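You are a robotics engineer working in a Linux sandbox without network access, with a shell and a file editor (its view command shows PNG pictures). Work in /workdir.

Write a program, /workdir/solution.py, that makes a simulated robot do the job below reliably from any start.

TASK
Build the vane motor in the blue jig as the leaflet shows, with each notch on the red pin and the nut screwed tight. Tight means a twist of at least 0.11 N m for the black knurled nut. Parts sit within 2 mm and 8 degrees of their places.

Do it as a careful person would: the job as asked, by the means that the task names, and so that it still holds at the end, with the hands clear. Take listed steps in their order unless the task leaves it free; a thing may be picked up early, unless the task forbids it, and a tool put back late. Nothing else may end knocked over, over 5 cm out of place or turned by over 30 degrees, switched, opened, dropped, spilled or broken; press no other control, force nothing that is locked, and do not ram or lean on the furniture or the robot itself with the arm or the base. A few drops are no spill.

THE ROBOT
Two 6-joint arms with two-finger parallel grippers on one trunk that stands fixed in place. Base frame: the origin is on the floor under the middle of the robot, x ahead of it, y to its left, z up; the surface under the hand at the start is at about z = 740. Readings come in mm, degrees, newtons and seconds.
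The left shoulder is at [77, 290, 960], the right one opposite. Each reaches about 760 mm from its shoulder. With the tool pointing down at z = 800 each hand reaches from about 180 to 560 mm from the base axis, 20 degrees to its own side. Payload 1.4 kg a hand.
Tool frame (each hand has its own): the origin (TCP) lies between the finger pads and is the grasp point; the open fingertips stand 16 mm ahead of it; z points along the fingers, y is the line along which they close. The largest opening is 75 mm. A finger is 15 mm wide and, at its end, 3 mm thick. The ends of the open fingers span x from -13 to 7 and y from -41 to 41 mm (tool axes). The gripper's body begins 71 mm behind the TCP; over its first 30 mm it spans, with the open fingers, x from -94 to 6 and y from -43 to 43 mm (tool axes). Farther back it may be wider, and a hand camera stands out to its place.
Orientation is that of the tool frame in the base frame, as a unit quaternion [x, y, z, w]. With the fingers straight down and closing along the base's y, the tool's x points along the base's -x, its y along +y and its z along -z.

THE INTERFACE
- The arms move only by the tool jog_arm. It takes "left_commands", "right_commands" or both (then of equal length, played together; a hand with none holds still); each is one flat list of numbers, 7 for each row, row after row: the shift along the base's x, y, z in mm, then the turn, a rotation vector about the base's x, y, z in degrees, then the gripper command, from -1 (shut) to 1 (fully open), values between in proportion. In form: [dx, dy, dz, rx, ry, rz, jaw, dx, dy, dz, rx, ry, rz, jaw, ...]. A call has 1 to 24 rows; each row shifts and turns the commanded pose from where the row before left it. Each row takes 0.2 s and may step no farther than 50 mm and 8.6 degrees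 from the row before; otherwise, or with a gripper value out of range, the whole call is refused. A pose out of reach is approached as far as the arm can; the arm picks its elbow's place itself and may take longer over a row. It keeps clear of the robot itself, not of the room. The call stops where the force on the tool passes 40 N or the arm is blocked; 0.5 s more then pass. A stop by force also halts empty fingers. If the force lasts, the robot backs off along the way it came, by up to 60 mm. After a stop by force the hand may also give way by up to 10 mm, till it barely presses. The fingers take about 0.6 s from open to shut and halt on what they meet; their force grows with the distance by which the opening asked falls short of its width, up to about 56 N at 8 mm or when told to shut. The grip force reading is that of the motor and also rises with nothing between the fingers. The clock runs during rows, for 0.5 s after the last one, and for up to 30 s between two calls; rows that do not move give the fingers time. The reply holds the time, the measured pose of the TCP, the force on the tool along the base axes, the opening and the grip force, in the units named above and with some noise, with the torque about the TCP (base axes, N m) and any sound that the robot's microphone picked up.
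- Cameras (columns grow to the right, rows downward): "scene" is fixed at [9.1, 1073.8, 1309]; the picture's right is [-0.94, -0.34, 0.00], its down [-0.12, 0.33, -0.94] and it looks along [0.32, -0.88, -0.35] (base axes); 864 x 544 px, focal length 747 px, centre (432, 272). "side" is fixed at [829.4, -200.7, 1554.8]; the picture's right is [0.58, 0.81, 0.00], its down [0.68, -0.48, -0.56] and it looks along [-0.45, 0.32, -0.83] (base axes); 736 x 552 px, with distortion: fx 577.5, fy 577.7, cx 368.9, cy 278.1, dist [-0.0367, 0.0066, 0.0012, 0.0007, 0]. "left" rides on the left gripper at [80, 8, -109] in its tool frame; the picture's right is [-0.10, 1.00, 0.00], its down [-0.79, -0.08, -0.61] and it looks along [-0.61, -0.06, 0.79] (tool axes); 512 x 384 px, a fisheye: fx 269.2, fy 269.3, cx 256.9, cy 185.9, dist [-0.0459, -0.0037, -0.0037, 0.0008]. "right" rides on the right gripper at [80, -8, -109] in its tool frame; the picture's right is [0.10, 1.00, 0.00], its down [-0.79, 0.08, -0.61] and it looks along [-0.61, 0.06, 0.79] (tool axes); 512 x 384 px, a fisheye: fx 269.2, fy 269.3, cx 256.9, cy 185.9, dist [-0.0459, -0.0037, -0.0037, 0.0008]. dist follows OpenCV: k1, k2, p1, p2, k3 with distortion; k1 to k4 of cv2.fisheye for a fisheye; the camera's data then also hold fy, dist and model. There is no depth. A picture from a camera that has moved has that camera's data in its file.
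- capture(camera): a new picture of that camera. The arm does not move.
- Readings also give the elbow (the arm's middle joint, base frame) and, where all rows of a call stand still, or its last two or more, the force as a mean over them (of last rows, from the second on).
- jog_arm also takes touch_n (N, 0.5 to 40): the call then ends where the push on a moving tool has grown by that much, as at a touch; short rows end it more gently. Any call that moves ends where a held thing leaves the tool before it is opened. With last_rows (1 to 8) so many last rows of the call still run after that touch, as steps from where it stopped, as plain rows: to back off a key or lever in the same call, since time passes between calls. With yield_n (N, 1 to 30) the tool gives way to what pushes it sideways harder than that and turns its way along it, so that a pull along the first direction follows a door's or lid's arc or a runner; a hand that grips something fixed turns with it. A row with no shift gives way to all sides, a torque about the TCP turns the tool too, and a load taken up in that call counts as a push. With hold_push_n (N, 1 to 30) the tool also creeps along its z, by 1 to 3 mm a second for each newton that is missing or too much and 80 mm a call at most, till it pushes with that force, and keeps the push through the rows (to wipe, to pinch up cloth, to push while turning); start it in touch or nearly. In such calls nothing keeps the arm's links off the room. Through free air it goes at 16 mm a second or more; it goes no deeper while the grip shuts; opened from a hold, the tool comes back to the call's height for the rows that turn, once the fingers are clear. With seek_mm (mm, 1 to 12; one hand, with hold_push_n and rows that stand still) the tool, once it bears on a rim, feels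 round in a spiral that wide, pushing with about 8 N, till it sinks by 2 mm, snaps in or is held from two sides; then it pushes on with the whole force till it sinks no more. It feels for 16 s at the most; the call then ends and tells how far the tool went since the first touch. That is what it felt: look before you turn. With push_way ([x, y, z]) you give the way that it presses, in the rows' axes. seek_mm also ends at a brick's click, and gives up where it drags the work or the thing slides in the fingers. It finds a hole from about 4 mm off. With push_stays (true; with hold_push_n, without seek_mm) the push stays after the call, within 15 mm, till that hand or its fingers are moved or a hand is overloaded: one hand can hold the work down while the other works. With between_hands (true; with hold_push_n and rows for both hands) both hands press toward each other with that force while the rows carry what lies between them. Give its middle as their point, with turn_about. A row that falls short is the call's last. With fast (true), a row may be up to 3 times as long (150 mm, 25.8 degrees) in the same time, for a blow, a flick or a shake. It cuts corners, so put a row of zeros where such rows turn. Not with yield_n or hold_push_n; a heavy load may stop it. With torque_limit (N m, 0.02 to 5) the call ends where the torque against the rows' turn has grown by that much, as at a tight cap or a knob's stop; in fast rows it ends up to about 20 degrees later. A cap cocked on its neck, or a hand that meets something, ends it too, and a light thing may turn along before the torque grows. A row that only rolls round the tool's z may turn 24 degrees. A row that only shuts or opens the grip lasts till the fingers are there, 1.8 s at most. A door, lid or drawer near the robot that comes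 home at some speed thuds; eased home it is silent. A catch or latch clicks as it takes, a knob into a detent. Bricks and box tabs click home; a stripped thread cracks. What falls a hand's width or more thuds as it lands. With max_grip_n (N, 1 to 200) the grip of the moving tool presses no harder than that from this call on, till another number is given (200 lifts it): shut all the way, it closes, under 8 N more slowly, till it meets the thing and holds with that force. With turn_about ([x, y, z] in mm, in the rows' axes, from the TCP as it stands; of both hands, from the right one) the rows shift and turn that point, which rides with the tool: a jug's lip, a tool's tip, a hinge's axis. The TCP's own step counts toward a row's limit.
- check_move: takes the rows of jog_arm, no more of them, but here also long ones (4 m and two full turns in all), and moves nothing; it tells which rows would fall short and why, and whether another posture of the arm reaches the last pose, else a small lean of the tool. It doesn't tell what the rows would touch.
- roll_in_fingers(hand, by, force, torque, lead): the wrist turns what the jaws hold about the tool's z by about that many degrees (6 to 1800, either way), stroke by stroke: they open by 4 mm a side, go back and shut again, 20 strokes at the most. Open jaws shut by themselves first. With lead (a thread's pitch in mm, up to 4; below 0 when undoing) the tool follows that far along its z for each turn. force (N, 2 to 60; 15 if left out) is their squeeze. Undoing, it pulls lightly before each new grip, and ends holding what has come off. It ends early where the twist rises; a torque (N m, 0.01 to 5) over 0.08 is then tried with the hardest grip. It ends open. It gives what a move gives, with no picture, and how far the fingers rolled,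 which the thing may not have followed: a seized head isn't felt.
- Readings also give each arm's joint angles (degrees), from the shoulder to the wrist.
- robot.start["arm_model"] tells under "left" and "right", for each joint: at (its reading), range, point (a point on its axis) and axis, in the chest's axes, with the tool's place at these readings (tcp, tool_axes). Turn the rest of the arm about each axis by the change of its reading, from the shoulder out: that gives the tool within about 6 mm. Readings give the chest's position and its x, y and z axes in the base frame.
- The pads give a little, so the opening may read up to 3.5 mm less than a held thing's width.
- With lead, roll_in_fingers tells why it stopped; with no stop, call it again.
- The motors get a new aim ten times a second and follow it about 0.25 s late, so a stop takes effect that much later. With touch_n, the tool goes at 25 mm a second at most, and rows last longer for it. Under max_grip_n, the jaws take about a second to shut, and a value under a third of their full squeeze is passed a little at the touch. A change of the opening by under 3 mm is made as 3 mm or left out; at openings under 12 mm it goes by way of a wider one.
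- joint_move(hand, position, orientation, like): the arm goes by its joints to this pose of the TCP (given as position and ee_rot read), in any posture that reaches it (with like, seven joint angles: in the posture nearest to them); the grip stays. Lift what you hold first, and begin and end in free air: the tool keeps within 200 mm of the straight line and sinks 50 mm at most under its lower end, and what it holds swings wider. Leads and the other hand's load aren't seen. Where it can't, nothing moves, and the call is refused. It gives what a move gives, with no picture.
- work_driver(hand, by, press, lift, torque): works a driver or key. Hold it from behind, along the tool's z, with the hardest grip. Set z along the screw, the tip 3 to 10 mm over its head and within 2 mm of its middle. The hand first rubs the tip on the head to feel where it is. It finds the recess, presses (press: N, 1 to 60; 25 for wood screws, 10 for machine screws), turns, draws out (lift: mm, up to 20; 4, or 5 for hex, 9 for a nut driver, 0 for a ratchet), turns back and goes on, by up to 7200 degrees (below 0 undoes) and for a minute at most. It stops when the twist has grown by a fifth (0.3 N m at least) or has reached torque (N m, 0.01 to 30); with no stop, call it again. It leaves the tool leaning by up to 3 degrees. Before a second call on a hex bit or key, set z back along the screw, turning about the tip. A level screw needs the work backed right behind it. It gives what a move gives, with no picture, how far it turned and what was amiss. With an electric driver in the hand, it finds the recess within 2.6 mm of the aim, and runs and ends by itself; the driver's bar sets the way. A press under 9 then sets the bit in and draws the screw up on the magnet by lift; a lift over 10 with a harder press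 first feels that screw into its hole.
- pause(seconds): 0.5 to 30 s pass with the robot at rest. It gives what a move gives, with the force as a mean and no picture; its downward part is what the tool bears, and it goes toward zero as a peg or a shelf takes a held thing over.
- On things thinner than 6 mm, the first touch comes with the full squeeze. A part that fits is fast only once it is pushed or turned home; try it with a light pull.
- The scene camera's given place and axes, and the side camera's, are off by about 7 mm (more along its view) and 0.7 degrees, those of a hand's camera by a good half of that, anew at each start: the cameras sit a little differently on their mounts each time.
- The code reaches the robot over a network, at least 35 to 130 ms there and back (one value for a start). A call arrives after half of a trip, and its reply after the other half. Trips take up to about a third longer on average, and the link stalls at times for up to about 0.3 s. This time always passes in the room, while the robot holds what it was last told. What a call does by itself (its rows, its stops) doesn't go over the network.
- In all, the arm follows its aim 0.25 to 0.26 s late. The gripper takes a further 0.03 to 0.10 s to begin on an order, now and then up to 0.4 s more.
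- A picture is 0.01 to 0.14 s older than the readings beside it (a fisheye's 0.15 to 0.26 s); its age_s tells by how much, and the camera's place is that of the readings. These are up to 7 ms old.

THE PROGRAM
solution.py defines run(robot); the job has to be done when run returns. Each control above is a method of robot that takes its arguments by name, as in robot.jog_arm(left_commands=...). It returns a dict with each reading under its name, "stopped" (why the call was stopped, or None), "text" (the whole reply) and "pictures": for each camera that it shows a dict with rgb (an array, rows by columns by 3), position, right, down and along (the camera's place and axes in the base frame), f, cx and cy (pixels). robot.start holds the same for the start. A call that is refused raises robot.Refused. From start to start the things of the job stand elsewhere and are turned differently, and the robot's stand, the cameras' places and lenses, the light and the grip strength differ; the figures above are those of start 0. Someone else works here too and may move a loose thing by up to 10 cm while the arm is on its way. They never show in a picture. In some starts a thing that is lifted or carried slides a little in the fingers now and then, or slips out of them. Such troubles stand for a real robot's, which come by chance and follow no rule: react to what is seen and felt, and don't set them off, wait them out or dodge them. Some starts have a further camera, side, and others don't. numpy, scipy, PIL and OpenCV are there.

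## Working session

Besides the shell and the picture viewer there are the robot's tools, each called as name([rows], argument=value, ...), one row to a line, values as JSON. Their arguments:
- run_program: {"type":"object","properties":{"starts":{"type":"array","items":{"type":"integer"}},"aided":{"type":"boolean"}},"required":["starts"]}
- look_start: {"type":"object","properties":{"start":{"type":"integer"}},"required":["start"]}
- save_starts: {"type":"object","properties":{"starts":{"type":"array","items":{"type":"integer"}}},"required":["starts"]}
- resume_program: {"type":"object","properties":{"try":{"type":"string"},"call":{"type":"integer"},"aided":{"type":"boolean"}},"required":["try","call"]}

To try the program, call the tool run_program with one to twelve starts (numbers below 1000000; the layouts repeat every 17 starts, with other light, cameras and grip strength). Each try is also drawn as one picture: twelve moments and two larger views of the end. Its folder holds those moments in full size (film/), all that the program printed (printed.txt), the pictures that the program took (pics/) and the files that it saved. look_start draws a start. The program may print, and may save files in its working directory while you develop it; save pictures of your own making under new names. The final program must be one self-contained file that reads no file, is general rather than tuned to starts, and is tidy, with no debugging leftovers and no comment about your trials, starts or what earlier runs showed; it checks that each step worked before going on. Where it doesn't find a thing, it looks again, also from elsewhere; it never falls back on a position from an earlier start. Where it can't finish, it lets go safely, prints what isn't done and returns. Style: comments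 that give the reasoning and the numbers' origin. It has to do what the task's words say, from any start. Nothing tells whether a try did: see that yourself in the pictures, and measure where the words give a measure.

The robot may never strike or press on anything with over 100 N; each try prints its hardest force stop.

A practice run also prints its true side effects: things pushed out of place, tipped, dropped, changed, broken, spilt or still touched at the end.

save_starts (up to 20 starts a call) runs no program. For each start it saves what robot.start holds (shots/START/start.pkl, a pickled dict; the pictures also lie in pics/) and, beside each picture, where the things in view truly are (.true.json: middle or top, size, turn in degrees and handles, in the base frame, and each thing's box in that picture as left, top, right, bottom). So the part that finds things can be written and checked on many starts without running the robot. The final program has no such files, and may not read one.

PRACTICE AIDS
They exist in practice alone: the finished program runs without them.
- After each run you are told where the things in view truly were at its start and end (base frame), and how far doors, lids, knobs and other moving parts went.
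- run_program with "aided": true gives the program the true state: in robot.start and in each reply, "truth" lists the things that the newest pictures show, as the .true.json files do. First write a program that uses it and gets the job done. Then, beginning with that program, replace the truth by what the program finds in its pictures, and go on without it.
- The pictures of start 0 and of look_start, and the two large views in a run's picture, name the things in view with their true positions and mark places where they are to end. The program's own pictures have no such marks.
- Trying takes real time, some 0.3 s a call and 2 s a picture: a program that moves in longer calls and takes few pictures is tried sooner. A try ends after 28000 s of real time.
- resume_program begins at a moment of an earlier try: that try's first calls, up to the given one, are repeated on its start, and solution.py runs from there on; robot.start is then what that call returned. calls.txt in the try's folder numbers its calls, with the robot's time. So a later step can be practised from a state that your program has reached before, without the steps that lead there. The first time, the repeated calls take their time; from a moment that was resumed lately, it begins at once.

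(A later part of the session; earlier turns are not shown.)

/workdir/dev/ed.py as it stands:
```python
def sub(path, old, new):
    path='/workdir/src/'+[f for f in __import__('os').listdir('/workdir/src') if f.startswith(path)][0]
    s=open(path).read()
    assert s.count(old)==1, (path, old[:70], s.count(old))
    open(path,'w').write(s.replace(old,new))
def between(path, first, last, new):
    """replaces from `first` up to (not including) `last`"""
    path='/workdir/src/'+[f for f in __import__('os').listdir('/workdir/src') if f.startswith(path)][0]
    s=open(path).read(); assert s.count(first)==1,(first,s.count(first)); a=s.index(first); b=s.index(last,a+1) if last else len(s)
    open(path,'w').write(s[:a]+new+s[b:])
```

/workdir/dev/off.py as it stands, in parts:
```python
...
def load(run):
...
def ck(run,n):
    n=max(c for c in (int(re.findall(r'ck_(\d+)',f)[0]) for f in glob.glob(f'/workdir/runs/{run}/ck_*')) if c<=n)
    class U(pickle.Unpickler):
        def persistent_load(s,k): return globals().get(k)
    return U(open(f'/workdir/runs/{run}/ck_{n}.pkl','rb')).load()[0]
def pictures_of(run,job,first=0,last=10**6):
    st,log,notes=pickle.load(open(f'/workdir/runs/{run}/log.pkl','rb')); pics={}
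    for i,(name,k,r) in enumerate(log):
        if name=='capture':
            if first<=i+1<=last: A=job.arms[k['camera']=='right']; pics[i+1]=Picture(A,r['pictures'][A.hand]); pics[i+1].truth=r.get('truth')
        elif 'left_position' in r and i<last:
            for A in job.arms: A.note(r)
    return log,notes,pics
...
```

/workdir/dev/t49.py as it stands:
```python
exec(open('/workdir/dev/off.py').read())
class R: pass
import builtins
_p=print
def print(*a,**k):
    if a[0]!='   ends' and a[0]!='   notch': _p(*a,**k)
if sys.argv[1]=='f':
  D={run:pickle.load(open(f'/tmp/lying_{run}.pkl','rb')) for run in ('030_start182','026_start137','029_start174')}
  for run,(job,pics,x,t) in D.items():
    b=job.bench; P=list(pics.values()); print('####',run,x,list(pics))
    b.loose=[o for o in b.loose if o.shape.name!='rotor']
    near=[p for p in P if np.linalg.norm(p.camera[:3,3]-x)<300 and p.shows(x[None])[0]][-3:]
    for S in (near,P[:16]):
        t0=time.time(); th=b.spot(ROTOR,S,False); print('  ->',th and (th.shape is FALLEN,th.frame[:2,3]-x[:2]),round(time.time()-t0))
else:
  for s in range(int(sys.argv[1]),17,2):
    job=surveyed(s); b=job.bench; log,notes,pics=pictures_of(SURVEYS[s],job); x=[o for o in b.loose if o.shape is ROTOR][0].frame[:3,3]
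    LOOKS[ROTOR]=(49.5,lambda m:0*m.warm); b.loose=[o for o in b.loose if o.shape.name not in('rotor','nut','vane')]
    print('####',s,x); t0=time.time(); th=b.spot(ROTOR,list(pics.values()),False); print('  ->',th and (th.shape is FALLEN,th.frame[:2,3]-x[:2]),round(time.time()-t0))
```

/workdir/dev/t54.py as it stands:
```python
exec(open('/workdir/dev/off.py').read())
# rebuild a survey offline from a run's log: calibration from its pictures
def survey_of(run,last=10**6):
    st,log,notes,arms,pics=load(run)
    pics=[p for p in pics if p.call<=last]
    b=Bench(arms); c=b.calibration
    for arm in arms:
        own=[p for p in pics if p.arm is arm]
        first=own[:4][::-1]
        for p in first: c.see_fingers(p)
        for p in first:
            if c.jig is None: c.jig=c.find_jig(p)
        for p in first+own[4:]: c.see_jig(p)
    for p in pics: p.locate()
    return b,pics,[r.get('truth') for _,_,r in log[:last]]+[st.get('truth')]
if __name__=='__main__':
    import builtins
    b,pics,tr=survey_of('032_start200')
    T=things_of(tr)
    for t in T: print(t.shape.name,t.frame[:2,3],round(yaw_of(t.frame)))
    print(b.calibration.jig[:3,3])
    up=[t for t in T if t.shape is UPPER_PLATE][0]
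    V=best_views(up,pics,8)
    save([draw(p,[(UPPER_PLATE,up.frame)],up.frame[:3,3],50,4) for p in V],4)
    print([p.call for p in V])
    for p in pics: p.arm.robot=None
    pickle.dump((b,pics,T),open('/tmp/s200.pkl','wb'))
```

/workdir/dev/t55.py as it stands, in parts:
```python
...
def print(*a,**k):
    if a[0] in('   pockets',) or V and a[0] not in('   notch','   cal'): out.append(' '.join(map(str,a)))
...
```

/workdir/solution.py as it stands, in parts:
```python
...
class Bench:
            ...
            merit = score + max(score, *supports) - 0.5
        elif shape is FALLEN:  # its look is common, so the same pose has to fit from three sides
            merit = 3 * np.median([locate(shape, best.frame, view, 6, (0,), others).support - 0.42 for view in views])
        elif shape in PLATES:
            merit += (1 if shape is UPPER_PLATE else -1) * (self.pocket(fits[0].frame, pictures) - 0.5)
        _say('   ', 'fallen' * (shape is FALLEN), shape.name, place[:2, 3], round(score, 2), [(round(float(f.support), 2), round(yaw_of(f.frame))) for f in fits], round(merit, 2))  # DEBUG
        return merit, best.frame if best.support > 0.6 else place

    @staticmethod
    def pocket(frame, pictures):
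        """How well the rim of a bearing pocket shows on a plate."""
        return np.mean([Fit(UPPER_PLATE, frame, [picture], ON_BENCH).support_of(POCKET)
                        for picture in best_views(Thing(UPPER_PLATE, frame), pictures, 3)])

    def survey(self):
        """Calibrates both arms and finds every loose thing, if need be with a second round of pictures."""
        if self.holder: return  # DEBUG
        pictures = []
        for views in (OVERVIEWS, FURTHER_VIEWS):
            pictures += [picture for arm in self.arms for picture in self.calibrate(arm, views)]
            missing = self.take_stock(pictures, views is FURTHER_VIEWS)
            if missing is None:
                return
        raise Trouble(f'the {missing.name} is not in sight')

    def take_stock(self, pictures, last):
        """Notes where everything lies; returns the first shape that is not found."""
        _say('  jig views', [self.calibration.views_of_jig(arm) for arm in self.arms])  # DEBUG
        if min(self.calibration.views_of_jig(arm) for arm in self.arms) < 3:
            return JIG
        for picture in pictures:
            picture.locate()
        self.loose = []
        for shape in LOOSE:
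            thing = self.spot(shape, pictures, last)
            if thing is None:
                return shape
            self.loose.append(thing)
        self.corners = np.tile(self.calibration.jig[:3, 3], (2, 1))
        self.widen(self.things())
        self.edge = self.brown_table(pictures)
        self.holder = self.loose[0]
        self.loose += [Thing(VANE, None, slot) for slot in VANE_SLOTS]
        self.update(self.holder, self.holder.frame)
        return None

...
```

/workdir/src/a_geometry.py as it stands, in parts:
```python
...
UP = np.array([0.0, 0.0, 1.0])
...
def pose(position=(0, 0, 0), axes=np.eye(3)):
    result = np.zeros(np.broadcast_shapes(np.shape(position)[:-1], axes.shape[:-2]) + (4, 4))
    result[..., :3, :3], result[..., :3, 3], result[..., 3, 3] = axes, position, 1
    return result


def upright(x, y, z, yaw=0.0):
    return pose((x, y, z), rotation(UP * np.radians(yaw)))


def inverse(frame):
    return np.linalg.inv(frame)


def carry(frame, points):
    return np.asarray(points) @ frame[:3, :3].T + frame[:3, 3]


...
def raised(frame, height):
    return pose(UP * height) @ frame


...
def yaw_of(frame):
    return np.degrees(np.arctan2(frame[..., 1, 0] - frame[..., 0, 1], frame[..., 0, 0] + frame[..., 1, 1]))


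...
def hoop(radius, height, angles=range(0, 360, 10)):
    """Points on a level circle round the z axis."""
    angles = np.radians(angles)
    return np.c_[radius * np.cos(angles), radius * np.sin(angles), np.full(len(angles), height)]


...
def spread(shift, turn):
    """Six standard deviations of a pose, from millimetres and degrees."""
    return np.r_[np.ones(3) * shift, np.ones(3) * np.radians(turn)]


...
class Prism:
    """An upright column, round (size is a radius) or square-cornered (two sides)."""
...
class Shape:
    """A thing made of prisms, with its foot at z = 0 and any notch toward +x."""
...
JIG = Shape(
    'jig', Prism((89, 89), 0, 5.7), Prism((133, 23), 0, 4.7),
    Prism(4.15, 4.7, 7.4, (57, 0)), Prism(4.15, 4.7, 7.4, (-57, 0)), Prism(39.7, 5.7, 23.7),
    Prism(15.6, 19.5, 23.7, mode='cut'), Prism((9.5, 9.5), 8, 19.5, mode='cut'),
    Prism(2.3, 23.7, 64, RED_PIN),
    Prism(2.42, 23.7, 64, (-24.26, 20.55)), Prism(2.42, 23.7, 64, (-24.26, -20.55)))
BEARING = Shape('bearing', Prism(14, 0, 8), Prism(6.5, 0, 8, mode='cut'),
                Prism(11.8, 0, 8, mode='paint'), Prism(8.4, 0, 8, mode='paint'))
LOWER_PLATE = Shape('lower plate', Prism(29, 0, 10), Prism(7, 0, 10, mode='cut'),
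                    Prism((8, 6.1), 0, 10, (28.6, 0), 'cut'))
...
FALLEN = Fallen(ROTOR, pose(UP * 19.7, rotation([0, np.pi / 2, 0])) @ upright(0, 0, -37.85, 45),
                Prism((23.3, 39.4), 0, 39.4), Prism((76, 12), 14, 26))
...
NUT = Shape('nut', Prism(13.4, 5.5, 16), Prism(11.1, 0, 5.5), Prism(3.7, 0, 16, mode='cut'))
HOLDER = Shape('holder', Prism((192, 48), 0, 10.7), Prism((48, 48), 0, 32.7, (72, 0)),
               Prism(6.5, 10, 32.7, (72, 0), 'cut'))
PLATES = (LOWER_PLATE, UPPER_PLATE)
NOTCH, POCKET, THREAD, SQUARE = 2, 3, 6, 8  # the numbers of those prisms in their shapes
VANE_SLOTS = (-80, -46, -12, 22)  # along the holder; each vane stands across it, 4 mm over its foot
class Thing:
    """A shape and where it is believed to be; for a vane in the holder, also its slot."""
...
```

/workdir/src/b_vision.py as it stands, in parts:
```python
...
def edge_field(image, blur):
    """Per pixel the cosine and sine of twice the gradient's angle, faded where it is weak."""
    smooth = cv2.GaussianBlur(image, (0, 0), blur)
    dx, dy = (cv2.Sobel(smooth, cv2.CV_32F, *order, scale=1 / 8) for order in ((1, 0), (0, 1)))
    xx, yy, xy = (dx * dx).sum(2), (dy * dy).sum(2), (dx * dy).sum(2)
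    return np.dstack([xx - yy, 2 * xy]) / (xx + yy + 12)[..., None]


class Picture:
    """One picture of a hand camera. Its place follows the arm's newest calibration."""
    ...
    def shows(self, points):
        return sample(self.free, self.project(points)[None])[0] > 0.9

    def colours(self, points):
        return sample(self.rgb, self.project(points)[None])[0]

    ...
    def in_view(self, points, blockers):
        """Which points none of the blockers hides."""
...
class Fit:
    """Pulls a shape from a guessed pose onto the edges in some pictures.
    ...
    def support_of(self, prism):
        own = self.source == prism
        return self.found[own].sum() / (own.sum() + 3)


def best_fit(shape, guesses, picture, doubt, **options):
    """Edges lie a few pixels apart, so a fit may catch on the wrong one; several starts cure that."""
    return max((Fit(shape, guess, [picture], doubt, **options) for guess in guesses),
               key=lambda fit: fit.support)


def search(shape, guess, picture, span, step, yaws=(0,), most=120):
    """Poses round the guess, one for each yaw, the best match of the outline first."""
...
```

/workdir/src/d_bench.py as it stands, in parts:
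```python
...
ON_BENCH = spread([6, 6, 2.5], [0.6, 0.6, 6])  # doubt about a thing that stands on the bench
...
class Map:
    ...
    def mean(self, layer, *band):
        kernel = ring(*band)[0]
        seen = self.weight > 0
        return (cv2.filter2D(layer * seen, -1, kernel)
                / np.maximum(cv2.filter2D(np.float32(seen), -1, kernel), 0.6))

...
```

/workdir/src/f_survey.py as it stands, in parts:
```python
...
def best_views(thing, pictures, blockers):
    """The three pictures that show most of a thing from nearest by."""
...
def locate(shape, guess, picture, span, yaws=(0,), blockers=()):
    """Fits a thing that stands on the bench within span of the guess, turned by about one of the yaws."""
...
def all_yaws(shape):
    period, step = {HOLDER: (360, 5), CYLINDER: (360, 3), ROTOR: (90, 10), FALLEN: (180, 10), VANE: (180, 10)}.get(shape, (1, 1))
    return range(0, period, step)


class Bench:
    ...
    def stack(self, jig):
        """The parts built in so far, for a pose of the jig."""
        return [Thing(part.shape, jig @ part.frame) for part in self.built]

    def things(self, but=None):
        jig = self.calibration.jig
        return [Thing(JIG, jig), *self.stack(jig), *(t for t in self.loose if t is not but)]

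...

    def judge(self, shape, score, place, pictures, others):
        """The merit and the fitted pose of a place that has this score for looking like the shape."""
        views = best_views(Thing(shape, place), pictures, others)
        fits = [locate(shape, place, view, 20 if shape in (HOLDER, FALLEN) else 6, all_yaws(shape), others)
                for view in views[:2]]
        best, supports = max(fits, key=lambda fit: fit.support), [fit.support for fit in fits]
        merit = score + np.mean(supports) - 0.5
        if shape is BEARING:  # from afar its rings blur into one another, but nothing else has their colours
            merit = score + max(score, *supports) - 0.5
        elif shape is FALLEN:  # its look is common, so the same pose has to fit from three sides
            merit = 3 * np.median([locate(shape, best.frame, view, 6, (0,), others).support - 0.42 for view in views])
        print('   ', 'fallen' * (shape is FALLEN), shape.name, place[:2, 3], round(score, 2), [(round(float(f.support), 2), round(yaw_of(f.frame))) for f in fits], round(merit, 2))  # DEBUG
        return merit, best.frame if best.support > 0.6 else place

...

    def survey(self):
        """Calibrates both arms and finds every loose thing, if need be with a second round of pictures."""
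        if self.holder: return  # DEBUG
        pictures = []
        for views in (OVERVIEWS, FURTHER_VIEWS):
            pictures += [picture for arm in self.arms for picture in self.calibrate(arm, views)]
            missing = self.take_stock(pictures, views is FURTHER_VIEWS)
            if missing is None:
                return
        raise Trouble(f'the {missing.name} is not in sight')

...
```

```bash
cd /workdir && cat > /tmp/e2.py <<'EOF'
exec(open('/workdir/dev/ed.py').read())
between('f','    def judge(','    def survey(','''    @staticmethod
    def judge(shape, score, place, pictures, others):
        """The merit and the fitted pose of a place that has this score for looking like the shape."""
        views = best_views(Thing(shape, place), pictures, others)
        long = shape in (HOLDER, FALLEN)  # a map shows the middle of these only roughly
        fits = [locate(shape, place, view, min(shape.radius / 2, 35) if long else 6, all_yaws(shape), others)
                for view in views[:2]]
        supports = [fit.support for fit in fits]
        merit = score + np.mean(supports) - 0.5
        if shape is BEARING:  # from afar its rings blur into one another, but nothing else has their colours
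            merit = score + max(score, *supports) - 0.5
        elif long:  # one view may fit by chance, or the wrong way round, so the same pose has to fit three
            supports = [np.mean([locate(shape, fit.frame, view, 6, (0,), others).support for view in views])
                        for fit in fits]
            merit = 3 * (max(supports) - 0.42)
        print('   ', 'fallen' * (shape is FALLEN), shape.name, place[:2, 3], round(score, 2), [(round(float(f.support), 2), round(yaw_of(f.frame))) for f in fits], np.round(supports, 2) if long else '', round(merit, 2))  # DEBUG
        best = fits[np.argmax(supports)]
        return merit, best.frame if best.support > 0.6 else place

    def pocket(self, plate, pictures):
        """How much the brightness varies across the rim of a bearing pocket: 0.3 or more, on a plain face 0.05."""
        others, changes = self.things(plate), [0]
        for picture in best_views(plate, pictures, others):
            frame = Fit(LOWER_PLATE, plate.frame, [picture], ON_BENCH, blockers=others).frame
            rings = [carry(frame, hoop(radius, 10)) for radius in range(11, 19)]
            seen = np.all([picture.shows(points) & picture.in_view(points, others) for points in rings], axis=0)
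            changes += list(np.ptp(np.log([picture.colours(points).mean(1) + 10 for points in rings]), axis=0)[seen])
        return np.mean(changes)

''')
sub('a','NOTCH, POCKET, THREAD, SQUARE = 2, 3, 6, 8','NOTCH, THREAD, SQUARE = 2, 6, 8')
EOF
python3 /tmp/e2.py && grep -n POCKET src/*.py; python3 - <<'EOF'
import re
s=open('/workdir/dev/t55.py').read()
s=s.replace("""    errs=[]
""","""    errs=[]
    J=upright(*[t for t in (st.get('truth') or []) if 'jig' in t['name']][0]['centre'][:2],740,0) if any('jig' in t['name'] for t in (st.get('truth') or [])) else None
    own=[t for t in b.loose if t.slot is None]
    pairs=[(t.frame[:2,3],min((o.frame[:2,3] for o in T if o.shape is t.shape),key=lambda x:np.linalg.norm(x-t.frame[:2,3]))) for t in own if any(o.shape is t.shape for o in T)]
    X,Y=np.array(pairs)[:,0]@[1,1j],np.array(pairs)[:,1]@[1,1j]; w=np.sum((X-X.mean())*np.conj(Y-Y.mean())); w/=abs(w)
    for o in T: z=(o.frame[:2,3]@[1,1j]-Y.mean())*w+X.mean(); o.frame=upright(z.real,z.imag,740,yaw_of(o.frame)+np.degrees(np.angle(w)))
""").replace("e[0]>9","e[0]>4")
open('/workdir/dev/t55.py','w').write(s)
EOF
export OMP_NUM_THREADS=1 OPENBLAS_NUM_THREADS=1; (python3 dev/t55.py 029_start176,032_start203,032_start206 v | grep -E "holder|start|pock" > /tmp/a.txt) & (python3 dev/t49.py f > /tmp/b.txt); wait; cat /tmp/a.txt /tmp/b.txt | cut -c1-200
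```

```text
029_start176 16 17 None []   jig views [7, 7]
     holder [458.5 -65. ] 0.58 [(0.94, -6), (0.97, -5)] [0.97 0.96] 1.64
     holder [709. -38.] 0.43 [(0.49, 179), (0.5, 130)] [0.45 0.4 ] 0.08
     holder [379. -53.] 0.42 [(0.73, 176), (0.87, 175)] [0.79 0.7 ] 1.1
   pockets [np.float64(0.03), np.float64(0.68)] 42
032_start203 16 18 None [('lower plate', 1, -93)]   jig views [8, 8]
     holder [377.5  -6.5] 0.57 [(0.93, 10), (0.99, 11)] [0.96 0.96] 1.62
     holder [307. -14.] 0.49 [(0.67, 10), (0.83, -170)] [0.66 0.67] 0.75
     holder [587.5  70. ] 0.36 [(0.6, 5), (0.6, 5)] [0.52 0.52] 0.31
   pockets [np.float64(0.02), np.float64(0.5)] 39
032_start206 20 20 None []   jig views [7, 7]
     holder [ 422.5 -177.5] 0.42 [(0.89, 161), (0.79, 162)] [0.73 0.68] 0.92
     holder [ 496.  -204.5] 0.34 [(0.98, -19), (0.98, -19)] [0.98 0.98] 1.68
     holder [ 550. -254.] 0.27 [(0.68, 71), (0.56, -19)] [0.64 0.66] 0.72
     holder [ 422.5 -174.5] 0.4 [(0.89, 161), (0.67, -19)] [0.79 0.79] 1.11
     holder [ 499. -206.] 0.36 [(0.98, -19), (0.98, -19)] [0.98 0.98] 1.68
     holder [ 545.5 -264.5] 0.28 [(0.68, 71), (0.55, 71)] [0.66 0.66] 0.73
   pockets [np.float64(0.57), np.float64(0.02)] 101
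#### 030_start182 [ 425.92 -207.56  760.  ] [76, 79, 81, 83, 86, 88, 90, 93, 95, 97, 99, 102, 104, 106, 108, 111, 113, 115, 117, 120, 122, 124, 126, 129, 131, 133, 135]
     rotor [440.5 -12.5] 0.36 [(0.36, 57), (0.31, 58)]  0.2
     rotor [ 356.5 -102.5] 0.33 [(0.3, 78), (0.26, 72)]  0.1
     rotor [ 397. -179.] 0.3 [(0.47, 18), (0.35, 61)]  0.21
    fallen rotor [ 440.5 -213.5] 1.15 [(0.47, 39), (0.78, -135)] [0.65 0.73] 0.92
    fallen rotor [385. -92.] 1.07 [(0.36, -50), (0.38, -14)] [0.37 0.26] -0.14
    fallen rotor [500.5  -5. ] 1.03 [(0.29, -67), (0.38, 158)] [0.33 0.41] -0.04
  -> (True, array([10.42, -1.88])) 7
     rotor [530.5  -2. ] 0.33 [(0.18, 84), (0.37, 36)]  0.11
     rotor [584.5   8.5] 0.31 [(0.3, 18), (0.31, 17)]  0.12
     rotor [599.5 155.5] 0.29 [(0.24, -1), (0.49, 27)]  0.15
    fallen rotor [ 439. -212.] 1.23 [(0.54, 47), (0.56, 47)] [0.78 0.78] 1.09
    fallen rotor [ 241. -341.] 1.15 [(0.46, 18), (0.49, 96)] [0.43 0.43] 0.04
    fallen rotor [500.5  -5. ] 1.1 [(0.5, 97), (0.37, 169)] [0.38 0.38] -0.12
  -> (True, array([13.08, -4.44])) 10
#### 026_start137 [559.4  -90.57 760.  ] [88, 90, 92, 95, 98, 100, 102, 104, 108, 110, 112, 114, 118, 120, 122, 124, 128, 130, 132, 134, 137, 139, 141, 143]
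     rotor [386.5  67. ] 0.49 [(0.43, 28), (0.26, 42)]  0.34
     rotor [ 427. -164.] 0.36 [(0.32, 46), (0.0, 0)]  0.02
     rotor [464.5 157. ] 0.34 [(0.36, 49), (0.42, 35)]  0.23
    fallen rotor [548.5 -84.5] 1.16 [(0.75, 107), (0.8, 108)] [0.77 0.78] 1.07
    fallen rotor [488.5 160. ] 1.07 [(0.41, -29), (0.63, -41)] [0.44 0.5 ] 0.24
    fallen rotor [ 445.  -159.5] 1.04 [(0.45, -76), (0.0, 0)] [0.14 0.11] -0.85
  -> (True, array([ 4.93, -2.37])) 6
     rotor [475.  299.5] 0.25 [(0.41, 40), (0.52, 8)]  0.22
     rotor [205.  200.5] 0.23 [(0.34, -6), (0.36, 0)]  0.08
     rotor [278.5 262. ] 0.23 [(0.46, 71), (0.39, 36)]  0.16
    fallen rotor [557.5 -86. ] 1.25 [(0.76, 107), (0.68, 108)] [0.73 0.77] 1.06
    fallen rotor [653.5 202. ] 1.15 [(0.58, 90), (0.59, -130)] [0.56 0.63] 0.62
    fallen rotor [649.   74.5] 1.12 [(0.48, 51), (0.49, 42)] [0.48 0.44] 0.17
  -> (True, array([6.18, 2.43])) 12
#### 029_start174 [234.59 203.57 760.  ] [15, 17, 20, 22, 24, 26, 28, 30, 32, 34, 36, 38, 41, 43, 45, 47, 49, 51, 53, 55, 58, 60, 62, 64, 66, 68, 70, 72, 74, 76]
     rotor [373.  -39.5] 0.4 [(0.24, 34), (0.4, 10)]  0.22
     rotor [271. -14.] 0.37 [(0.35, 56), (0.41, 58)]  0.25
     rotor [397. -11.] 0.3 [(0.25, 48), (0.34, 1)]  0.1
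    fallen rotor [230.5 205. ] 1.13 [(0.81, -97), (0.84, -98)] [0.76 0.76] 1.03
    fallen rotor [365.5 -11. ] 1.09 [(0.36, -2), (0.45, -111)] [0.58 0.41] 0.47
    fallen rotor [479.5 182.5] 0.92 [(0.44, 101), (0.47, 58)] [0.46 0.41] 0.12
  -> (True, array([-3.34,  1.1 ])) 5
     rotor [187.   35.5] 0.41 [(0.28, 70), (0.44, 19)]  0.28
     rotor [259.    2.5] 0.27 [(0.22, 81), (0.26, 83)]  0.01
     rotor [232. 184.] 0.27 [(0.39, 24), (0.21, 11)]  0.06
    fallen rotor [364.  -27.5] 1.18 [(0.58, 1), (0.29, 77)] [0.39 0.35] -0.08
    fallen rotor [230.5 209.5] 1.16 [(0.81, 83), (0.74, 83)] [0.75 0.75] 1.0
    fallen rotor [479.5 176.5] 1.11 [(0.3, -3), (0.32, -16)] [0.37 0.24] -0.16
  -> (True, array([-3.71,  1.15])) 8
```

```bash
cd /workdir && ls -la /tmp/upnut.pkl; cat dev/t53.py; cat dev/t52.py | head -30; grep -n -E "== nut|!!|spanner" runs/032_start204/trace.txt | cut -c1-170 | head -20; ls runs/032_start204 | grep ck_ | tr '\n' ' '; cat build.py
```

```text
-rw-r--r-- 1 agent agent 84997723 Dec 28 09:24 /tmp/upnut.pkl
exec(open('/workdir/dev/off.py').read())
D=pickle.load(open('/tmp/upnut.pkl','rb'))[:10]
def ev(sh):
    F=[best_fit(sh,search(sh,upright(*x[:2],TABLE),p,10,1.2),p,ON_BENCH) for p,x in D]; return np.array([f.support for f in F]),F
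R=[]
for h in (11.3,11.7,12.2):
  for r in (8.7,9,9.4):
   for R0 in (13.1,13.4,13.8):
    sh=Shape('nut',Prism(R0,0,h),Prism(r,h,16),Prism(4.2,0,16,mode='cut')); s,F=ev(sh); R.append((s.mean(),h,r,R0,s,sh,F))
R.sort(key=lambda x:-x[0])
for x in R[:5]: print(x[:5])
sh,F=R[0][5:]; G=ev(NUT)[1]
save([cv2.resize(draw(p,[(S,f.frame)],f.frame[:3,3]+[0,0,8],40,8,.5),(360,360),interpolation=cv2.INTER_AREA) for S,H in((sh,F),(NUT,G)) for (p,x),f in list(zip(D,H))[:8:2]],4)
exec(open('/workdir/dev/off.py').read())
run='032_start204'; job=ck(run,421); log,notes,pics=pictures_of(run,job,360,480)
off=job.bench.calibration.jig[:3,3]-[500,100,740]; ims=[]; L=[]
for c,p in pics.items():
    t=[t for t in p.truth or [] if 'nut' in t['name'] and t['tilt']>170 and t['centre'][2]<750]
    if t and p.shows((x:=np.array(t[0]['centre'])+off)[None])[0]: L.append((np.linalg.norm(p.camera[:3,3]-x),c,x))
L.sort(key=lambda l:l[0]); print([(round(d),c) for d,c,x in L])
for d,c,x in L[:8]:
    im=cv2.resize(draw(pics[c],[],x,int(6500/d),6,.5),(360,360),interpolation=cv2.INTER_AREA); cv2.putText(im,'%d d%d'%(c,d),(5,20),0,.6,(255,255,0),2); ims.append(im)
save(ims,4); pickle.dump([(pics[c],x) for d,c,x in L],open('/tmp/upnut.pkl','wb'))
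74:!! the lower plate is not where it was
90:!! STOP call 75 stopped in row 6 (left hand): the held thing left the tool; the comman []
92:!! the left arm fell short: stopped in row 6 (left hand): the held thing left the tool; the commanded pose is now the measured one
338:== nut call 346 right (30, 3.5) cost 3.5 at [ 571. -172.] to [491. 101. 819.] yaws [-48, 42]
346:!! STOP call 358 stopped in row 7 (right hand): the held thing left the tool; the comma []
348:!! the right arm fell short: stopped in row 7 (right hand): the held thing left the tool; the commanded pose is now the measured one
355:== nut call 373 right (0, 1.0) cost 3.2 at [ 544. -212.] to [352.   4. 740.] yaws [102, 102]
365:== nut call 390 left (0, 1.0) cost 0.1 at [350.   3.] to [491. 101. 819.] yaws [0, 90]
392:!! the nut does not lie home
393:== nut call 421 left (0, 1.0) cost 0.1 at [490. 100.] to [491. 101. 819.] yaws [-132, -132]
423:!! the nut sits askew in the fingers
425:== nut call 449 left (0, 1.0) cost 0.1 at [347.   5.] to [491. 101. 819.] yaws [-138, 90]
453:!! the nut does not lie home
454:== nut call 479 left (0, 1.0) cost 0.1 at [491.  97.] to [491. 101. 819.] yaws [-132, -132]
484:!! the nut sits askew in the fingers
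486:== nut call 504 left (0, 1.0) cost 0.1 at [352.   5.] to [491. 101. 819.] yaws [-138, 90]
518:!! the nut does not lie home
519:== nut call 540 left (0, 1.0) cost 0.1 at [490.  98.] to [491. 101. 819.] yaws [-132, -132]
585:!! the nut sits askew in the fingers
587:== nut call 580 left (0, 1.0) cost 0.1 at [352.   4.] to [491. 101. 819.] yaws [-138, 90]
ck_103.pkl ck_110.pkl ck_121.pkl ck_129.pkl ck_142.pkl ck_156.pkl ck_165.pkl ck_183.pkl ck_202.pkl ck_214.pkl ck_241.pkl ck_253.pkl ck_280.pkl ck_296.pkl ck_306.pkl ck_323.pkl ck_336.pkl ck_34.pkl ck_346.pkl ck_357.pkl ck_373.pkl ck_390.pkl ck_401.pkl ck_421.pkl ck_429.pkl ck_449.pkl ck_45.pkl ck_460.pkl ck_479.pkl ck_487.pkl ck_504.pkl ck_515.pkl ck_540.pkl ck_548.pkl ck_55.pkl ck_580.pkl ck_591.pkl ck_609.pkl ck_617.pkl ck_646.pkl ck_657.pkl ck_67.pkl ck_676.pkl ck_74.pkl ck_84.pkl ck_91.pkl """build.py [final | RUN CALL] [extra=file]: joins src/*.py into solution.py"""
import sys,glob,base64,zlib,re
args=[a for a in sys.argv[1:] if '=' not in a]; extra=[a.split('=')[1] for a in sys.argv[1:] if a.startswith('extra=')]
s=''.join(open(f).read() for f in sorted(glob.glob('src/*.py')))
if args==['final']:
    s=''.join(l for l in s.splitlines(True) if not l.rstrip().endswith('# DEBUG')).replace(' if not RESUME else resumed(robot)','')
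    s=re.sub(r'\n{4,}','\n\n\n',s)
else:
    s=s.replace('print(','_say(').replace("_say(f'Not done","_tell(f'Not done")
    s+='\nRESUME=%r\n'%((int(args[1]),base64.b64encode(zlib.compress(open(f'runs/{args[0]}/ck_{args[1]}.pkl','rb').read()))) if args else None,)
    s+="_F=[]\ndef _say(*a,**k):\n    if not _F: _F.append(open('trace.txt','w'))\n    print(*a,file=_F[0],flush=True,**k)\ndef _tell(*a): _say(*a); print(*a)\n"
    s+=''.join(open(f).read().replace('print(','_say(') for f in extra)+open('dev/wrap.py').read()
open('solution.py','w').write(s); compile(s,'solution.py','exec')
```

```bash
cd /workdir && cat > dev/t58.py <<'EOF'
exec(open('/workdir/dev/off.py').read())
import builtins
D=[]
for run in sorted(r.split('/')[-1] for r in glob.glob('/workdir/runs/0[23]*_start*') if r.split('/')[-1][:3] in('026','028','029','030','032')):
    tr=open(f'/workdir/runs/{run}/trace.txt').read()
    cks=sorted(int(re.findall(r'ck_(\d+)',f)[0]) for f in glob.glob(f'/workdir/runs/{run}/ck_*'))
    calls=[int(c) for c in re.findall(r'== nut call (\d+)',tr)]
    if not calls: continue
    job=ck(run,calls[0]); log,notes,pics=pictures_of(run,job,calls[0],calls[-1]+14)
    for c in calls:
        j=ck(run,c); nut=[t for t in j.bench.loose if t.shape.name=='nut']
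        if not nut or nut[0].frame[2,3]>760: continue
        end=min([k for k in cks if k>c]+[c+14])
        for k,p in pics.items():
            t=[t for t in p.truth or [] if 'nut' in t['name']]
            if c<k<=end and t and t[0]['centre'][2]<750 and p.shows(nut[0].frame[:3,3][None])[0]:
                p.arm.robot=None; q=Picture.__new__(Picture); q.__dict__=dict(p.__dict__); q.rgb=np.uint8(p.rgb); q.edges=None; q.free=np.uint8(p.free)
                D.append((run,k,t[0]['tilt']>170,q,nut[0].frame))
    builtins.print(run,len(D),flush=True)
pickle.dump(D,open('/tmp/nuts.pkl','wb'))
EOF
timeout 550 python3 dev/t58.py | tail -3; cat > dev/t59.py <<'EOF'
exec(open('/workdir/dev/off.py').read())
D=pickle.load(open('/tmp/nuts.pkl','rb'))
for *_,p,f in D: p.rgb=np.float32(p.rgb); p.edges=edge_field(p.rgb,.9); p.free=np.float32(p.free)
TRUE=Shape('nut',Prism(13.4,4,16),Prism(9,0,4),Prism(4.2,0,16,mode='cut'))
UP_=Shape('nut',Prism(13.4,0,12),Prism(9,12,16),Prism(4.2,0,16,mode='cut'))
if __name__=='__main__':
  for run,k,up,p,f in D:
    F=[best_fit(sh,search(sh,f,p,12,1.2),p,ON_BENCH) for sh in (NUT,TRUE,UP_)]
    print(run,k,'UP' if up else '  ',round(np.linalg.norm(p.camera[:3,3]-f[:3,3])),round(p.fingers.half*2),np.array([x.support for x in F]),round(F[2].support_of(1),2),np.array([x.frame[2,3]-740 for x in F]).round(1))
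EOF
timeout 400 python3 dev/t59.py > /tmp/a.txt; wc -l /tmp/a.txt; grep UP /tmp/a.txt | sort -k4 -n | head -30; grep -v UP /tmp/a.txt | sort -k3 -n | awk 'NR%3==0' | head -50
```

```text
032_start209 162
032_start210 166
032_start211 170
170 /tmp/a.txt
032_start204 382 UP 148 41 [0.63 0.59 0.76] 0.8 [-4.3 -3.1 -2.7]
032_start204 386 UP 151 26 [0.57 0.47 0.75] 0.85 [-4.  -4.2 -2. ]
032_start204 511 UP 151 41 [0.39 0.52 0.7 ] 0.58 [4.4 2.6 1.7]
032_start204 456 UP 152 41 [0.6  0.55 0.76] 0.71 [0.1 1.8 1.5]
032_start204 653 UP 153 40 [0.54 0.57 0.75] 0.83 [0.3 1.3 1.6]
032_start204 591 UP 154 26 [0.53 0.41 0.71] 0.62 [0.9 2.  2.7]
032_start204 401 UP 155 25 [0.7  0.71 0.75] 0.7 [-1.5 -3.2  0.3]
032_start204 460 UP 155 25 [0.57 0.66 0.8 ] 0.69 [ 0.3 -1.9  2.2]
032_start204 515 UP 155 25 [0.59 0.7  0.76] 0.72 [ 0.6 -1.7  2.2]
032_start204 657 UP 157 26 [0.67 0.74 0.74] 0.64 [ 0.4 -1.3  2. ]
030_start178 303 UP 158 26 [0.69 0.63 0.73] 0.77 [-3.2 -4.9 -1.1]
032_start204 380 UP 172 41 [0.72 0.52 0.7 ] 0.72 [-3.3 -3.1 -1.2]
032_start204 454 UP 174 41 [0.73 0.54 0.66] 0.75 [0.9 0.8 2.9]
032_start204 509 UP 174 41 [0.72 0.42 0.61] 0.64 [1.4 5.4 3.5]
032_start204 651 UP 177 41 [0.71 0.55 0.68] 0.72 [0.8 1.  2.5]
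032_start204 452 UP 230 75 [0.73 0.71 0.69] 0.55 [3.4 2.8 4. ]
032_start204 507 UP 232 75 [0.77 0.73 0.74] 0.52 [3.7 3.3 4.5]
032_start204 649 UP 236 75 [0.77 0.63 0.66] 0.45 [3.6 3.1 4.4]
032_start204 376 UP 239 75 [0.79 0.77 0.68] 0.48 [-0.5 -1.  -0.3]
032_start204 378 UP 239 75 [0.73 0.75 0.63] 0.33 [-0.5 -1.3 -0.2]
030_start175 273    142 41 [0.65 0.76 0.48] 0.09 [ 0.5 -0.9  1.7]
032_start207 280    144 40 [0.64 0.73 0.41] 0.02 [2.2 1.6 4.5]
030_start175 277    147 25 [0.64 0.8  0.4 ] 0.14 [1.2 0.3 2.8]
030_start177 287    148 41 [0.57 0.65 0.49] 0.09 [-0.3 -1.5  0.1]
032_start207 285    148 26 [0.57 0.78 0.25] 0.12 [2.5 1.7 0.8]
032_start203 266    149 41 [0.61 0.73 0.42] 0.05 [-0.7 -1.1  2.7]
030_start170 376    150 41 [0.63 0.73 0.39] 0.3 [-1.1 -2.  -0.8]
032_start204 357    150 25 [0.69 0.84 0.43] 0.14 [ 0.2 -1.3 -1.6]
026_start147 335    151 41 [0.61 0.62 0.34] 0.03 [-0.2 -1.4  1.5]
028_start161 248    152 41 [0.58 0.59 0.36] 0.15 [2.5 0.2 3.3]
028_start154 319    153 41 [0.59 0.77 0.44] 0.02 [-0.6 -3.1  0.5]
030_start170 351    153 41 [0.65 0.78 0.38] 0.18 [-0.6 -0.2  3.3]
032_start209 274    153 41 [0.63 0.61 0.42] 0.22 [-0.2 -0.8  0.8]
030_start169 352    155 25 [0.69 0.71 0.31] 0.03 [1.5 0.1 1.3]
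032_start201 342    156 25 [0.7  0.82 0.42] 0.08 [2.1 0.3 2.7]
028_start161 251    157 25 [0.53 0.6  0.27] 0.16 [1.8 1.3 1.3]
032_start208 266    157 41 [0.58 0.72 0.38] 0.24 [ 2.5  1.5 -0.2]
026_start147 338    159 25 [0.73 0.65 0.35] 0.05 [-0.4 -1.6  1. ]
029_start167 287    159 25 [0.66 0.85 0.32] 0.0 [ 1.9 -0.1  0.3]
030_start170 374    161 41 [0.76 0.73 0.45] 0.26 [ 0.5 -1.9  0.5]
030_start177 285    162 41 [0.62 0.81 0.48] 0.27 [ 0.2 -1.5  0.5]
032_start208 270    164 26 [0.52 0.71 0.28] 0.24 [2.6 1.8 0.9]
029_start165 312    165 41 [0.76 0.71 0.37] 0.2 [ 1.  -0.4  1.7]
030_start175 271    167 41 [0.68 0.73 0.52] 0.17 [2.  1.1 3.8]
030_start191 256    169 41 [0.64 0.74 0.49] 0.29 [4.1 3.6 5.5]
026_start147 333    170 41 [0.74 0.82 0.44] 0.0 [-0.2 -1.2  1.7]
030_start169 346    171 41 [0.79 0.78 0.41] 0.0 [ 1.  -0.3  2.3]
032_start203 252    172 41 [0.1  0.07 0.07] 0.03 [0.2 0.2 0.1]
029_start176 321    174 41 [0.71 0.78 0.48] 0.03 [ 0.8 -0.3  2.2]
029_start167 282    175 41 [0.71 0.68 0.42] 0.0 [1.6 0.5 1.4]
028_start154 317    177 41 [0.64 0.59 0.31] 0.0 [-0.8 -0.4  1.4]
032_start209 272    178 41 [0.62 0.69 0.41] 0.17 [-1.  -1.5  0.8]
029_start168 283    212 75 [0.8  0.87 0.52] 0.04 [-0.8 -2.8  0.3]
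032_start204 349    215 74 [0.88 0.82 0.51] 0.0 [-0.2 -1.4  1.1]
030_start170 372    216 75 [0.79 0.85 0.49] 0.05 [-0.  -1.3  1. ]
029_start165 308    217 75 [0.88 0.89 0.59] 0.29 [ 0.3 -1.   1.5]
032_start202 298    219 75 [0.78 0.55 0.36] 0.25 [-1.  -1.6  1.4]
032_start205 315    231 75 [0.8  0.79 0.5 ] 0.21 [2.1 1.4 2.5]
032_start201 307    234 75 [0.72 0.72 0.45] 0.21 [-0.4 -0.9  0. ]
028_start154 315    236 75 [0.93 0.81 0.49] 0.0 [ 0.6 -0.   1.1]
030_start191 252    237 75 [0.59 0.71 0.58] 0.22 [3.4 2.6 2.1]
032_start201 332    238 75 [0.8 0.8 0.6] 0.17 [2.1 0.9 1.4]
032_start203 250    238 75 [0.78 0.75 0.62] 0.15 [-0.  -0.1  1. ]
026_start147 331    240 75 [0.73 0.75 0.53] 0.0 [ 0.5 -0.4  0.8]
028_start161 244    241 75 [0.81 0.71 0.46] 0.1 [1.4 0.5 1.7]
029_start167 258    246 75 [0.79 0.84 0.71] 0.43 [ 0.  -0.7 -0.7]
032_start208 262    246 75 [0.8  0.8  0.59] 0.19 [1.7 0.6 1.4]
029_start162 244    250 75 [0.8  0.81 0.55] 0.08 [1.6 1.3 2.4]
032_start203 255    258 75 [0.04 0.05 0.06] 0.04 [ 0.   0.  -0.1]
032_start203 257    268 75 [0.09 0.08 0.07] 0.17 [ 0.   0.  -0.3]
```

```bash
cd /workdir && grep -n -E "== nut|!!|spanner|Not done" runs/030_start178/trace.txt | cut -c1-170 | tail -22; awk '/== nut/{f=1} f' runs/030_start178/trace.txt | head -60 | cut -c1-190; grep -v UP /tmp/a.txt | awk '$3<190{print}' | sed 's/[][]/ /g' | awk '{print $8}' | sort -n | tail -5
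```

```text
246:== nut call 243 left (0, 1.0) cost 0.1 at [ 305. -104.] to [444. 110. 819.] yaws [-168, -77]
274:!! the nut does not lie home
275:== nut call 277 left (0, 1.0) cost 0.1 at [444. 107.] to [444. 110. 819.] yaws [-137, -137]
281:!! the fingers shut without the nut
285:== nut call 292 left (0, 1.0) cost 0.1 at [329. 235.] to [444. 110. 819.] yaws [-107, -107]
308:!! the nut does not lie home
309:== nut call 319 left (0, 1.0) cost 0.1 at [443. 111.] to [444. 110. 819.] yaws [-137, -137]
340:== spanner call 348 left (0, 1.0) cost 0 sweep 200
344:!! the fingers shut without the nut
348:!! the fingers shut without the nut
352:!! the fingers shut without the nut
356:!! the fingers shut without the nut
360:!! the fingers shut without the nut
364:Not done: tighten the nut. Stopped because the fingers shut without the nut.
== nut call 243 left (0, 1.0) cost 0.1 at [ 305. -104.] to [444. 110. 819.] yaws [-168, -77]
   check nut 78 0.73 [-0.9 -5.4  2.7 -0.  -0.  -0. ] z 742.7 notch 0.67
   check nut 108 0.68 [-1.1 -0.6  1.4 -0.   0.1  0. ] z 744.1 notch 0.38
   felt 104 0.67 [-0.  -0.2  0.6 -0.   0.   0. ] level 744.7 [-1.9, 4.2, 5.3]
   at [-0.9  4.   4.1] [-0.3 -0.3  0. ]
   at [0.2 1.3 1. ] [-0.  -0.1 -0.2]
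   gripped 25.0 51.2
   held 80 0.79 [-0.3  0.1 -0.2  0.1 -0.8 -0. ] total [-0.9  0.1  2.9  0.1 -0.8 -0.1] anew
   held 80 0.62 [-0.1  0.  -0.1  0.1 -0.1 -0. ] total [-1.   0.1  2.8  0.1 -0.9 -0.1] 
   jig 318 0.86 [ 1.5  0.8  1.4 -0.2 -0.4  0.1] tilt 0.41
   held 80 0.58 [-2.9  0.1  3.2  0.4 -1.  -0.2] total [-3.8  0.2  6.1  0.5 -1.8 -0.3] anew
   jig 337 0.86 [ 0.2 -0.6 -0.5  0.1 -0.2 -0.1] tilt 0.57
  over 5 [-3.8 -2.1  7.4  0.3  1.1  0.2] [0. 0.] askew 
   held 79 0.57 [ 0.1  0.1  0.1  0.1 -0.3 -0. ] total [-3.7  0.2  6.1  0.6 -2.1 -0.3] 
   jig 343 0.89 [-0.4 -0.4 -1.7  0.1  0.  -0.2] tilt 0.51
  over 5 [ 0.8 -1.7 10.7 -0.2  0.7  0.2] [0. 0.]  
  peck [-1.3  0.8  1.1  1.   0.8 -0.5] [-3.1, 1.9, 2.7]
  lower [-2.3  0.7  1.7 -0.3  0.2 -0.3] [4.6, -3.3, 4.1]
   held 79 0.65 [-0.1 -0.  -0.1  0.3 -1.  -0.1] total [-3.9  0.1  6.   0.7 -2.7 -0.4] 
   jig 340 0.89 [-0.5 -1.5  0.9 -0.2  0.  -0. ] tilt 0.52
   jig 300 0.87 [-0.2  0.5 -0.1  0.2 -0.4 -0. ] tilt 0.87
  placed 100 0.48 [-0.4 -0.1  2.2 -0.3 -0.7 -0. ] []
   jig 376 0.88 [-0.2 -1.2  1.2  0.   0.7 -0. ] tilt 0.19
  placed 97 0.35 [ 0.   0.   3.9 -0.2  0.1 -0. ] []
   jig 335 0.86 [-0.6  3.  -0.4 -0.   0.3  0.5] tilt 0.12
  placed 111 0.41 [ 0.1  0.4  3.6 -0.1  0.7  0. ] []
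   jig 351 0.9 [-0.6 -0.7 -1.8  0.7  0.1 -0.3] tilt 0.76
  placed 94 0.4 [-0.2 -0.5 -0.6  0.2 -0.4 -0. ] []
!! the nut does not lie home
== nut call 277 left (0, 1.0) cost 0.1 at [444. 107.] to [444. 110. 819.] yaws [-137, -137]
   check holder 337 0.97 [-1.4 -3.9  1.9  0.2 -0.2 -0.8] z 740.7 notch 0.91
   check nut 91 0.69 [ 8.7  6.9 -2.5  0.1 -0.2 -0. ] z 817.6 notch 0.56
   check nut 106 0.74 [ 2.4  3.5 -1.5  0.1 -0.1 -0. ] z 816.1 notch 0.62
   at [ 0.6 -0.1 -1.3] [-0.1 -0.1 -0.3]
   gripped 0.0 29.1
!! the fingers shut without the nut
    nut [332.5 235. ] 0.56 [(np.float64(0.6), 0), (np.float64(0.62), 0)] 0.67
    nut [610.  91.] 0.27 [(np.float64(0.43), 0), (np.float64(0.43), 0)] 0.2
    nut [229. 295.] 0.23 [(np.float64(0.45), 0), (np.float64(0.48), 0)] 0.2
== nut call 292 left (0, 1.0) cost 0.1 at [329. 235.] to [444. 110. 819.] yaws [-107, -107]
   check nut 76 0.65 [-2.5  7.3 -0.1  0.  -0.  -0. ] z 739.9 notch 0.21
   check nut 107 0.63 [-0.2  0.2 -1.9  0.   0.  -0. ] z 738.0 notch 0.05
   felt 106 0.44 [ 0.5  1.2  1.8 -0.   0.  -0. ] level 739.7 [-4.7, 0.0, 15.5]
   at [ 0.8 -1.  -1.2] [-0.   0.  -0.2]
   gripped 25.5 51.3
   held 73 0.58 [-1.   0.1 -0.6  0.1  0.8 -0.1] total [ 0.7  0.1 -1.5  0.1  0.8 -0.4] anew
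   held 69 0.64 [-0.2 -0.  -0.1 -0.2  1.   0.1] total [ 0.5  0.1 -1.6 -0.   1.8 -0.3] 
   jig 375 0.85 [ 0.3 -1.9  0.5 -0.4 -0.  -0. ] tilt 0.36
   held 68 0.6 [-0.9 -0.2  1.9 -0.4  1.5  0.2] total [-0.2 -0.   0.4 -0.2  2.3 -0.2] anew
   jig 375 0.85 [ 0.5  1.3 -0.2  0.   0.1 -0.1] tilt 0.35
  over 5 [-3.   1.   8.2 -0.4 -0.1 -0. ] [0. 0.]  
  peck [ 0.7  1.3 -0.  -0.1 -1.5 -0.1] [-1.9, 1.1, 1.4]
   held 68 0.66 [ 0.1 -0.1  0.1 -0.2  0.4  0.1] total [-0.2 -0.2  0.5 -0.4  2.7 -0.1] 
   jig 392 0.87 [-0.5 -0.2 -0.1  0.1 -0.1  0. ] tilt 0.2
   jig 390 0.89 [ 0.1  0.2  0.6 -0.   0.2 -0.1] tilt 0.28
  placed 111 0.42 [-0.4  0.2  1.9 -0.  -1.  -0. ] [([450.0, 99.0, 819.0], 154.0, 180)]
   jig 375 0.89 [ 0.4 -1.6  0.4  0.1 -0.  -0.1] tilt 0.2
  placed 95 0.31 [ 0.3 -0.2  3.9  0.8  0.2 -0. ] [([450.0, 99.0, 819.0], 154.0, 180)]
   jig 305 0.87 [-1.   2.3 -0.1  0.1  0.1  0.5] tilt 0.22
  placed 112 0.41 [ 0.3 -0.3  4.8  1.3  2.1 -0. ] [([450.0, 99.0, 819.0], 154.0, 180)]
0.33
0.34
0.38
0.4
0.43
```

```bash
cd /workdir && cat > dev/t60.py <<'EOF'
exec(open('/workdir/dev/off.py').read())
TRUE=Shape('nut',Prism(13.4,4,16),Prism(9,0,4),Prism(4.2,0,16,mode='cut'))
MID=Shape('nut',Prism(13.4,4.8,16),Prism(9,0,4.8),Prism(4,0,16,mode='cut'))
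R=[]
for run in sys.argv[1].split(','):
    tr=open(f'/workdir/runs/{run}/trace.txt').read()
    calls=[int(c) for c in re.findall(r'== nut call (\d+)',tr)]; sp=re.findall(r'== spanner call (\d+)',tr)
    if not sp: continue
    job=ck(run,calls[-1]); log,notes,pics=pictures_of(run,job,calls[-1])
    jigs={n[1]:n[3] for n in notes if n[0]=='jig'}; placed={n[1] for n in notes if n[0]=='placed'}
    for k,p in pics.items():
        t=[t for t in p.truth or [] if 'nut' in t['name']]
        if k in jigs and t and (k in placed or k>int(sp[0])) and t[0]['centre'][2]>810:
            J=p.camera@jigs[k]; z=t[0]['centre'][2]-748; row=[k in placed,z-71]
            for sh in (NUT,TRUE,MID):
                if k in placed:
                    home=J@pose(UP*79); f=best_fit(sh,[raised(home,r) for r in (0,2,4,7)],p,spread([.7,.7,1.5],[2,2,4]),blockers=[Thing(JIG,J),*job.bench.stack(J)])
                else:
                    f=best_fit(sh,[J@pose(UP*(z+c+.7)) for c in (0,-2,2)],p,spread([.4,.4,3],.3))
                row+=[f.support,(inverse(J)@f.frame)[2,3]-z]
            R.append(row)
            if k in placed: print(run,k,np.array(row[1:]))
pickle.dump(np.array(R,float),open(sys.argv[2],'wb'))
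EOF
A=$(ls runs | grep -E "^03[02]_|^029_" | grep -v -E "178|204" | awk 'NR%2==0' | paste -sd,); B=$(ls runs | grep -E "^03[02]_|^029_" | grep -v -E "178|204" | awk 'NR%2==1' | paste -sd,); export OMP_NUM_THREADS=1 OPENBLAS_NUM_THREADS=1; timeout 500 python3 dev/t60.py $A /tmp/ra.pkl > /tmp/a.txt 2>&1 & timeout 500 python3 dev/t60.py $B /tmp/rb.pkl > /tmp/b.txt 2>&1; wait; cat /tmp/a.txt /tmp/b.txt; python3 -c "
import pickle,numpy as np
np.set_printoptions(precision=2,suppress=True)
R=np.r_[pickle.load(open('/tmp/ra.pkl','rb')),pickle.load(open('/tmp/rb.pkl','rb'))]
for name,m in (('placed',R[:,0]==1),('spanner high',(R[:,0]==0)&(R[:,1]>3)),('spanner low',(R[:,0]==0)&(R[:,1]<=3))):
    print(name,m.sum()); print(np.percentile(R[m][:,2:],[2,10,50,90,98],axis=0))
"
```

```text
029_start165 331 [8.   0.61 0.47 0.76 0.38 0.84 0.4 ]
029_start168 303 [ 8.    0.63 -0.68  0.75 -0.68  0.81 -0.78]
029_start176 337 [8.   0.71 0.25 0.72 0.35 0.72 0.1 ]
030_start170 404 [ 8.    0.67 -0.13  0.66 -0.36  0.69 -0.36]
030_start177 300 [ 8.    0.64 -0.59  0.7  -0.42  0.78 -0.66]
032_start202 321 [ 8.    0.67  0.03  0.65 -0.18  0.69 -0.19]
032_start205 336 [8.   0.65 1.56 0.77 0.87 0.74 2.28]
032_start205 338 [8.   0.6  2.32 0.73 2.88 0.69 2.17]
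032_start205 340 [ 8.    0.75  0.17  0.79 -0.16  0.87 -0.13]
032_start207 294 [8.   0.7  0.92 0.79 0.63 0.76 0.74]
032_start209 299 [8.   0.76 0.08 0.72 1.03 0.78 1.14]
032_start211 273 [ 8.    0.68 -1.13  0.64 -1.19  0.69 -1.19]
029_start162 260 [8.   0.61 0.42 0.68 5.45 0.7  1.53]
029_start167 296 [8.   0.74 1.63 0.77 1.75 0.77 1.7 ]
030_start169 361 [ 8.    0.63 -0.17  0.75 -0.48  0.72 -0.28]
030_start175 293 [8.   0.71 1.66 0.81 2.01 0.79 2.18]
030_start180 483 [8.   0.65 2.11 0.73 2.16 0.71 2.23]
030_start180 485 [ 8.    0.76 -0.28  0.72 -0.41  0.8  -0.59]
030_start191 271 [8.   0.61 0.05 0.75 0.69 0.75 0.83]
032_start201 357 [ 8.    0.66 -0.04  0.77  0.15  0.72  0.05]
032_start203 279 [8.   0.68 2.73 0.79 0.16 0.73 2.44]
032_start203 281 [8.   0.58 1.72 0.74 0.68 0.67 1.59]
032_start206 471 [8.   0.75 2.16 0.83 2.96 0.8  0.78]
032_start206 475 [8.   0.62 3.95 0.74 2.2  0.76 1.33]
032_start206 477 [ 8.    0.62  0.    0.69 -0.16  0.73 -0.28]
032_start208 279 [ 8.    0.65  0.4   0.79  0.01  0.8  -0.56]
032_start210 307 [8.   0.73 0.75 0.78 0.48 0.76 0.61]
placed 27
[[ 0.59 -0.89  0.64 -0.93  0.68 -0.98]
 [ 0.61 -0.4   0.67 -0.45  0.69 -0.62]
 [ 0.66  0.4   0.75  0.38  0.75  0.61]
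 [ 0.75  2.22  0.79  2.47  0.8   2.2 ]
 [ 0.76  3.32  0.82  4.16  0.86  2.36]]
spanner high 179
[[ 0.57 -0.69  0.59 -0.76  0.6  -0.68]
 [ 0.61 -0.33  0.64 -0.38  0.64 -0.38]
 [ 0.66  0.22  0.69  0.22  0.7   0.24]
 [ 0.71  0.86  0.75  0.82  0.77  0.87]
 [ 0.75  1.4   0.79  1.33  0.82  1.37]]
spanner low 158
[[ 0.52 -0.4   0.59 -0.47  0.58 -0.43]
 [ 0.58 -0.22  0.61 -0.23  0.6  -0.26]
 [ 0.65  0.4   0.67  0.38  0.67  0.38]
 [ 0.71  0.98  0.74  1.    0.73  0.96]
 [ 0.74  1.42  0.79  1.34  0.8   1.4 ]]
```

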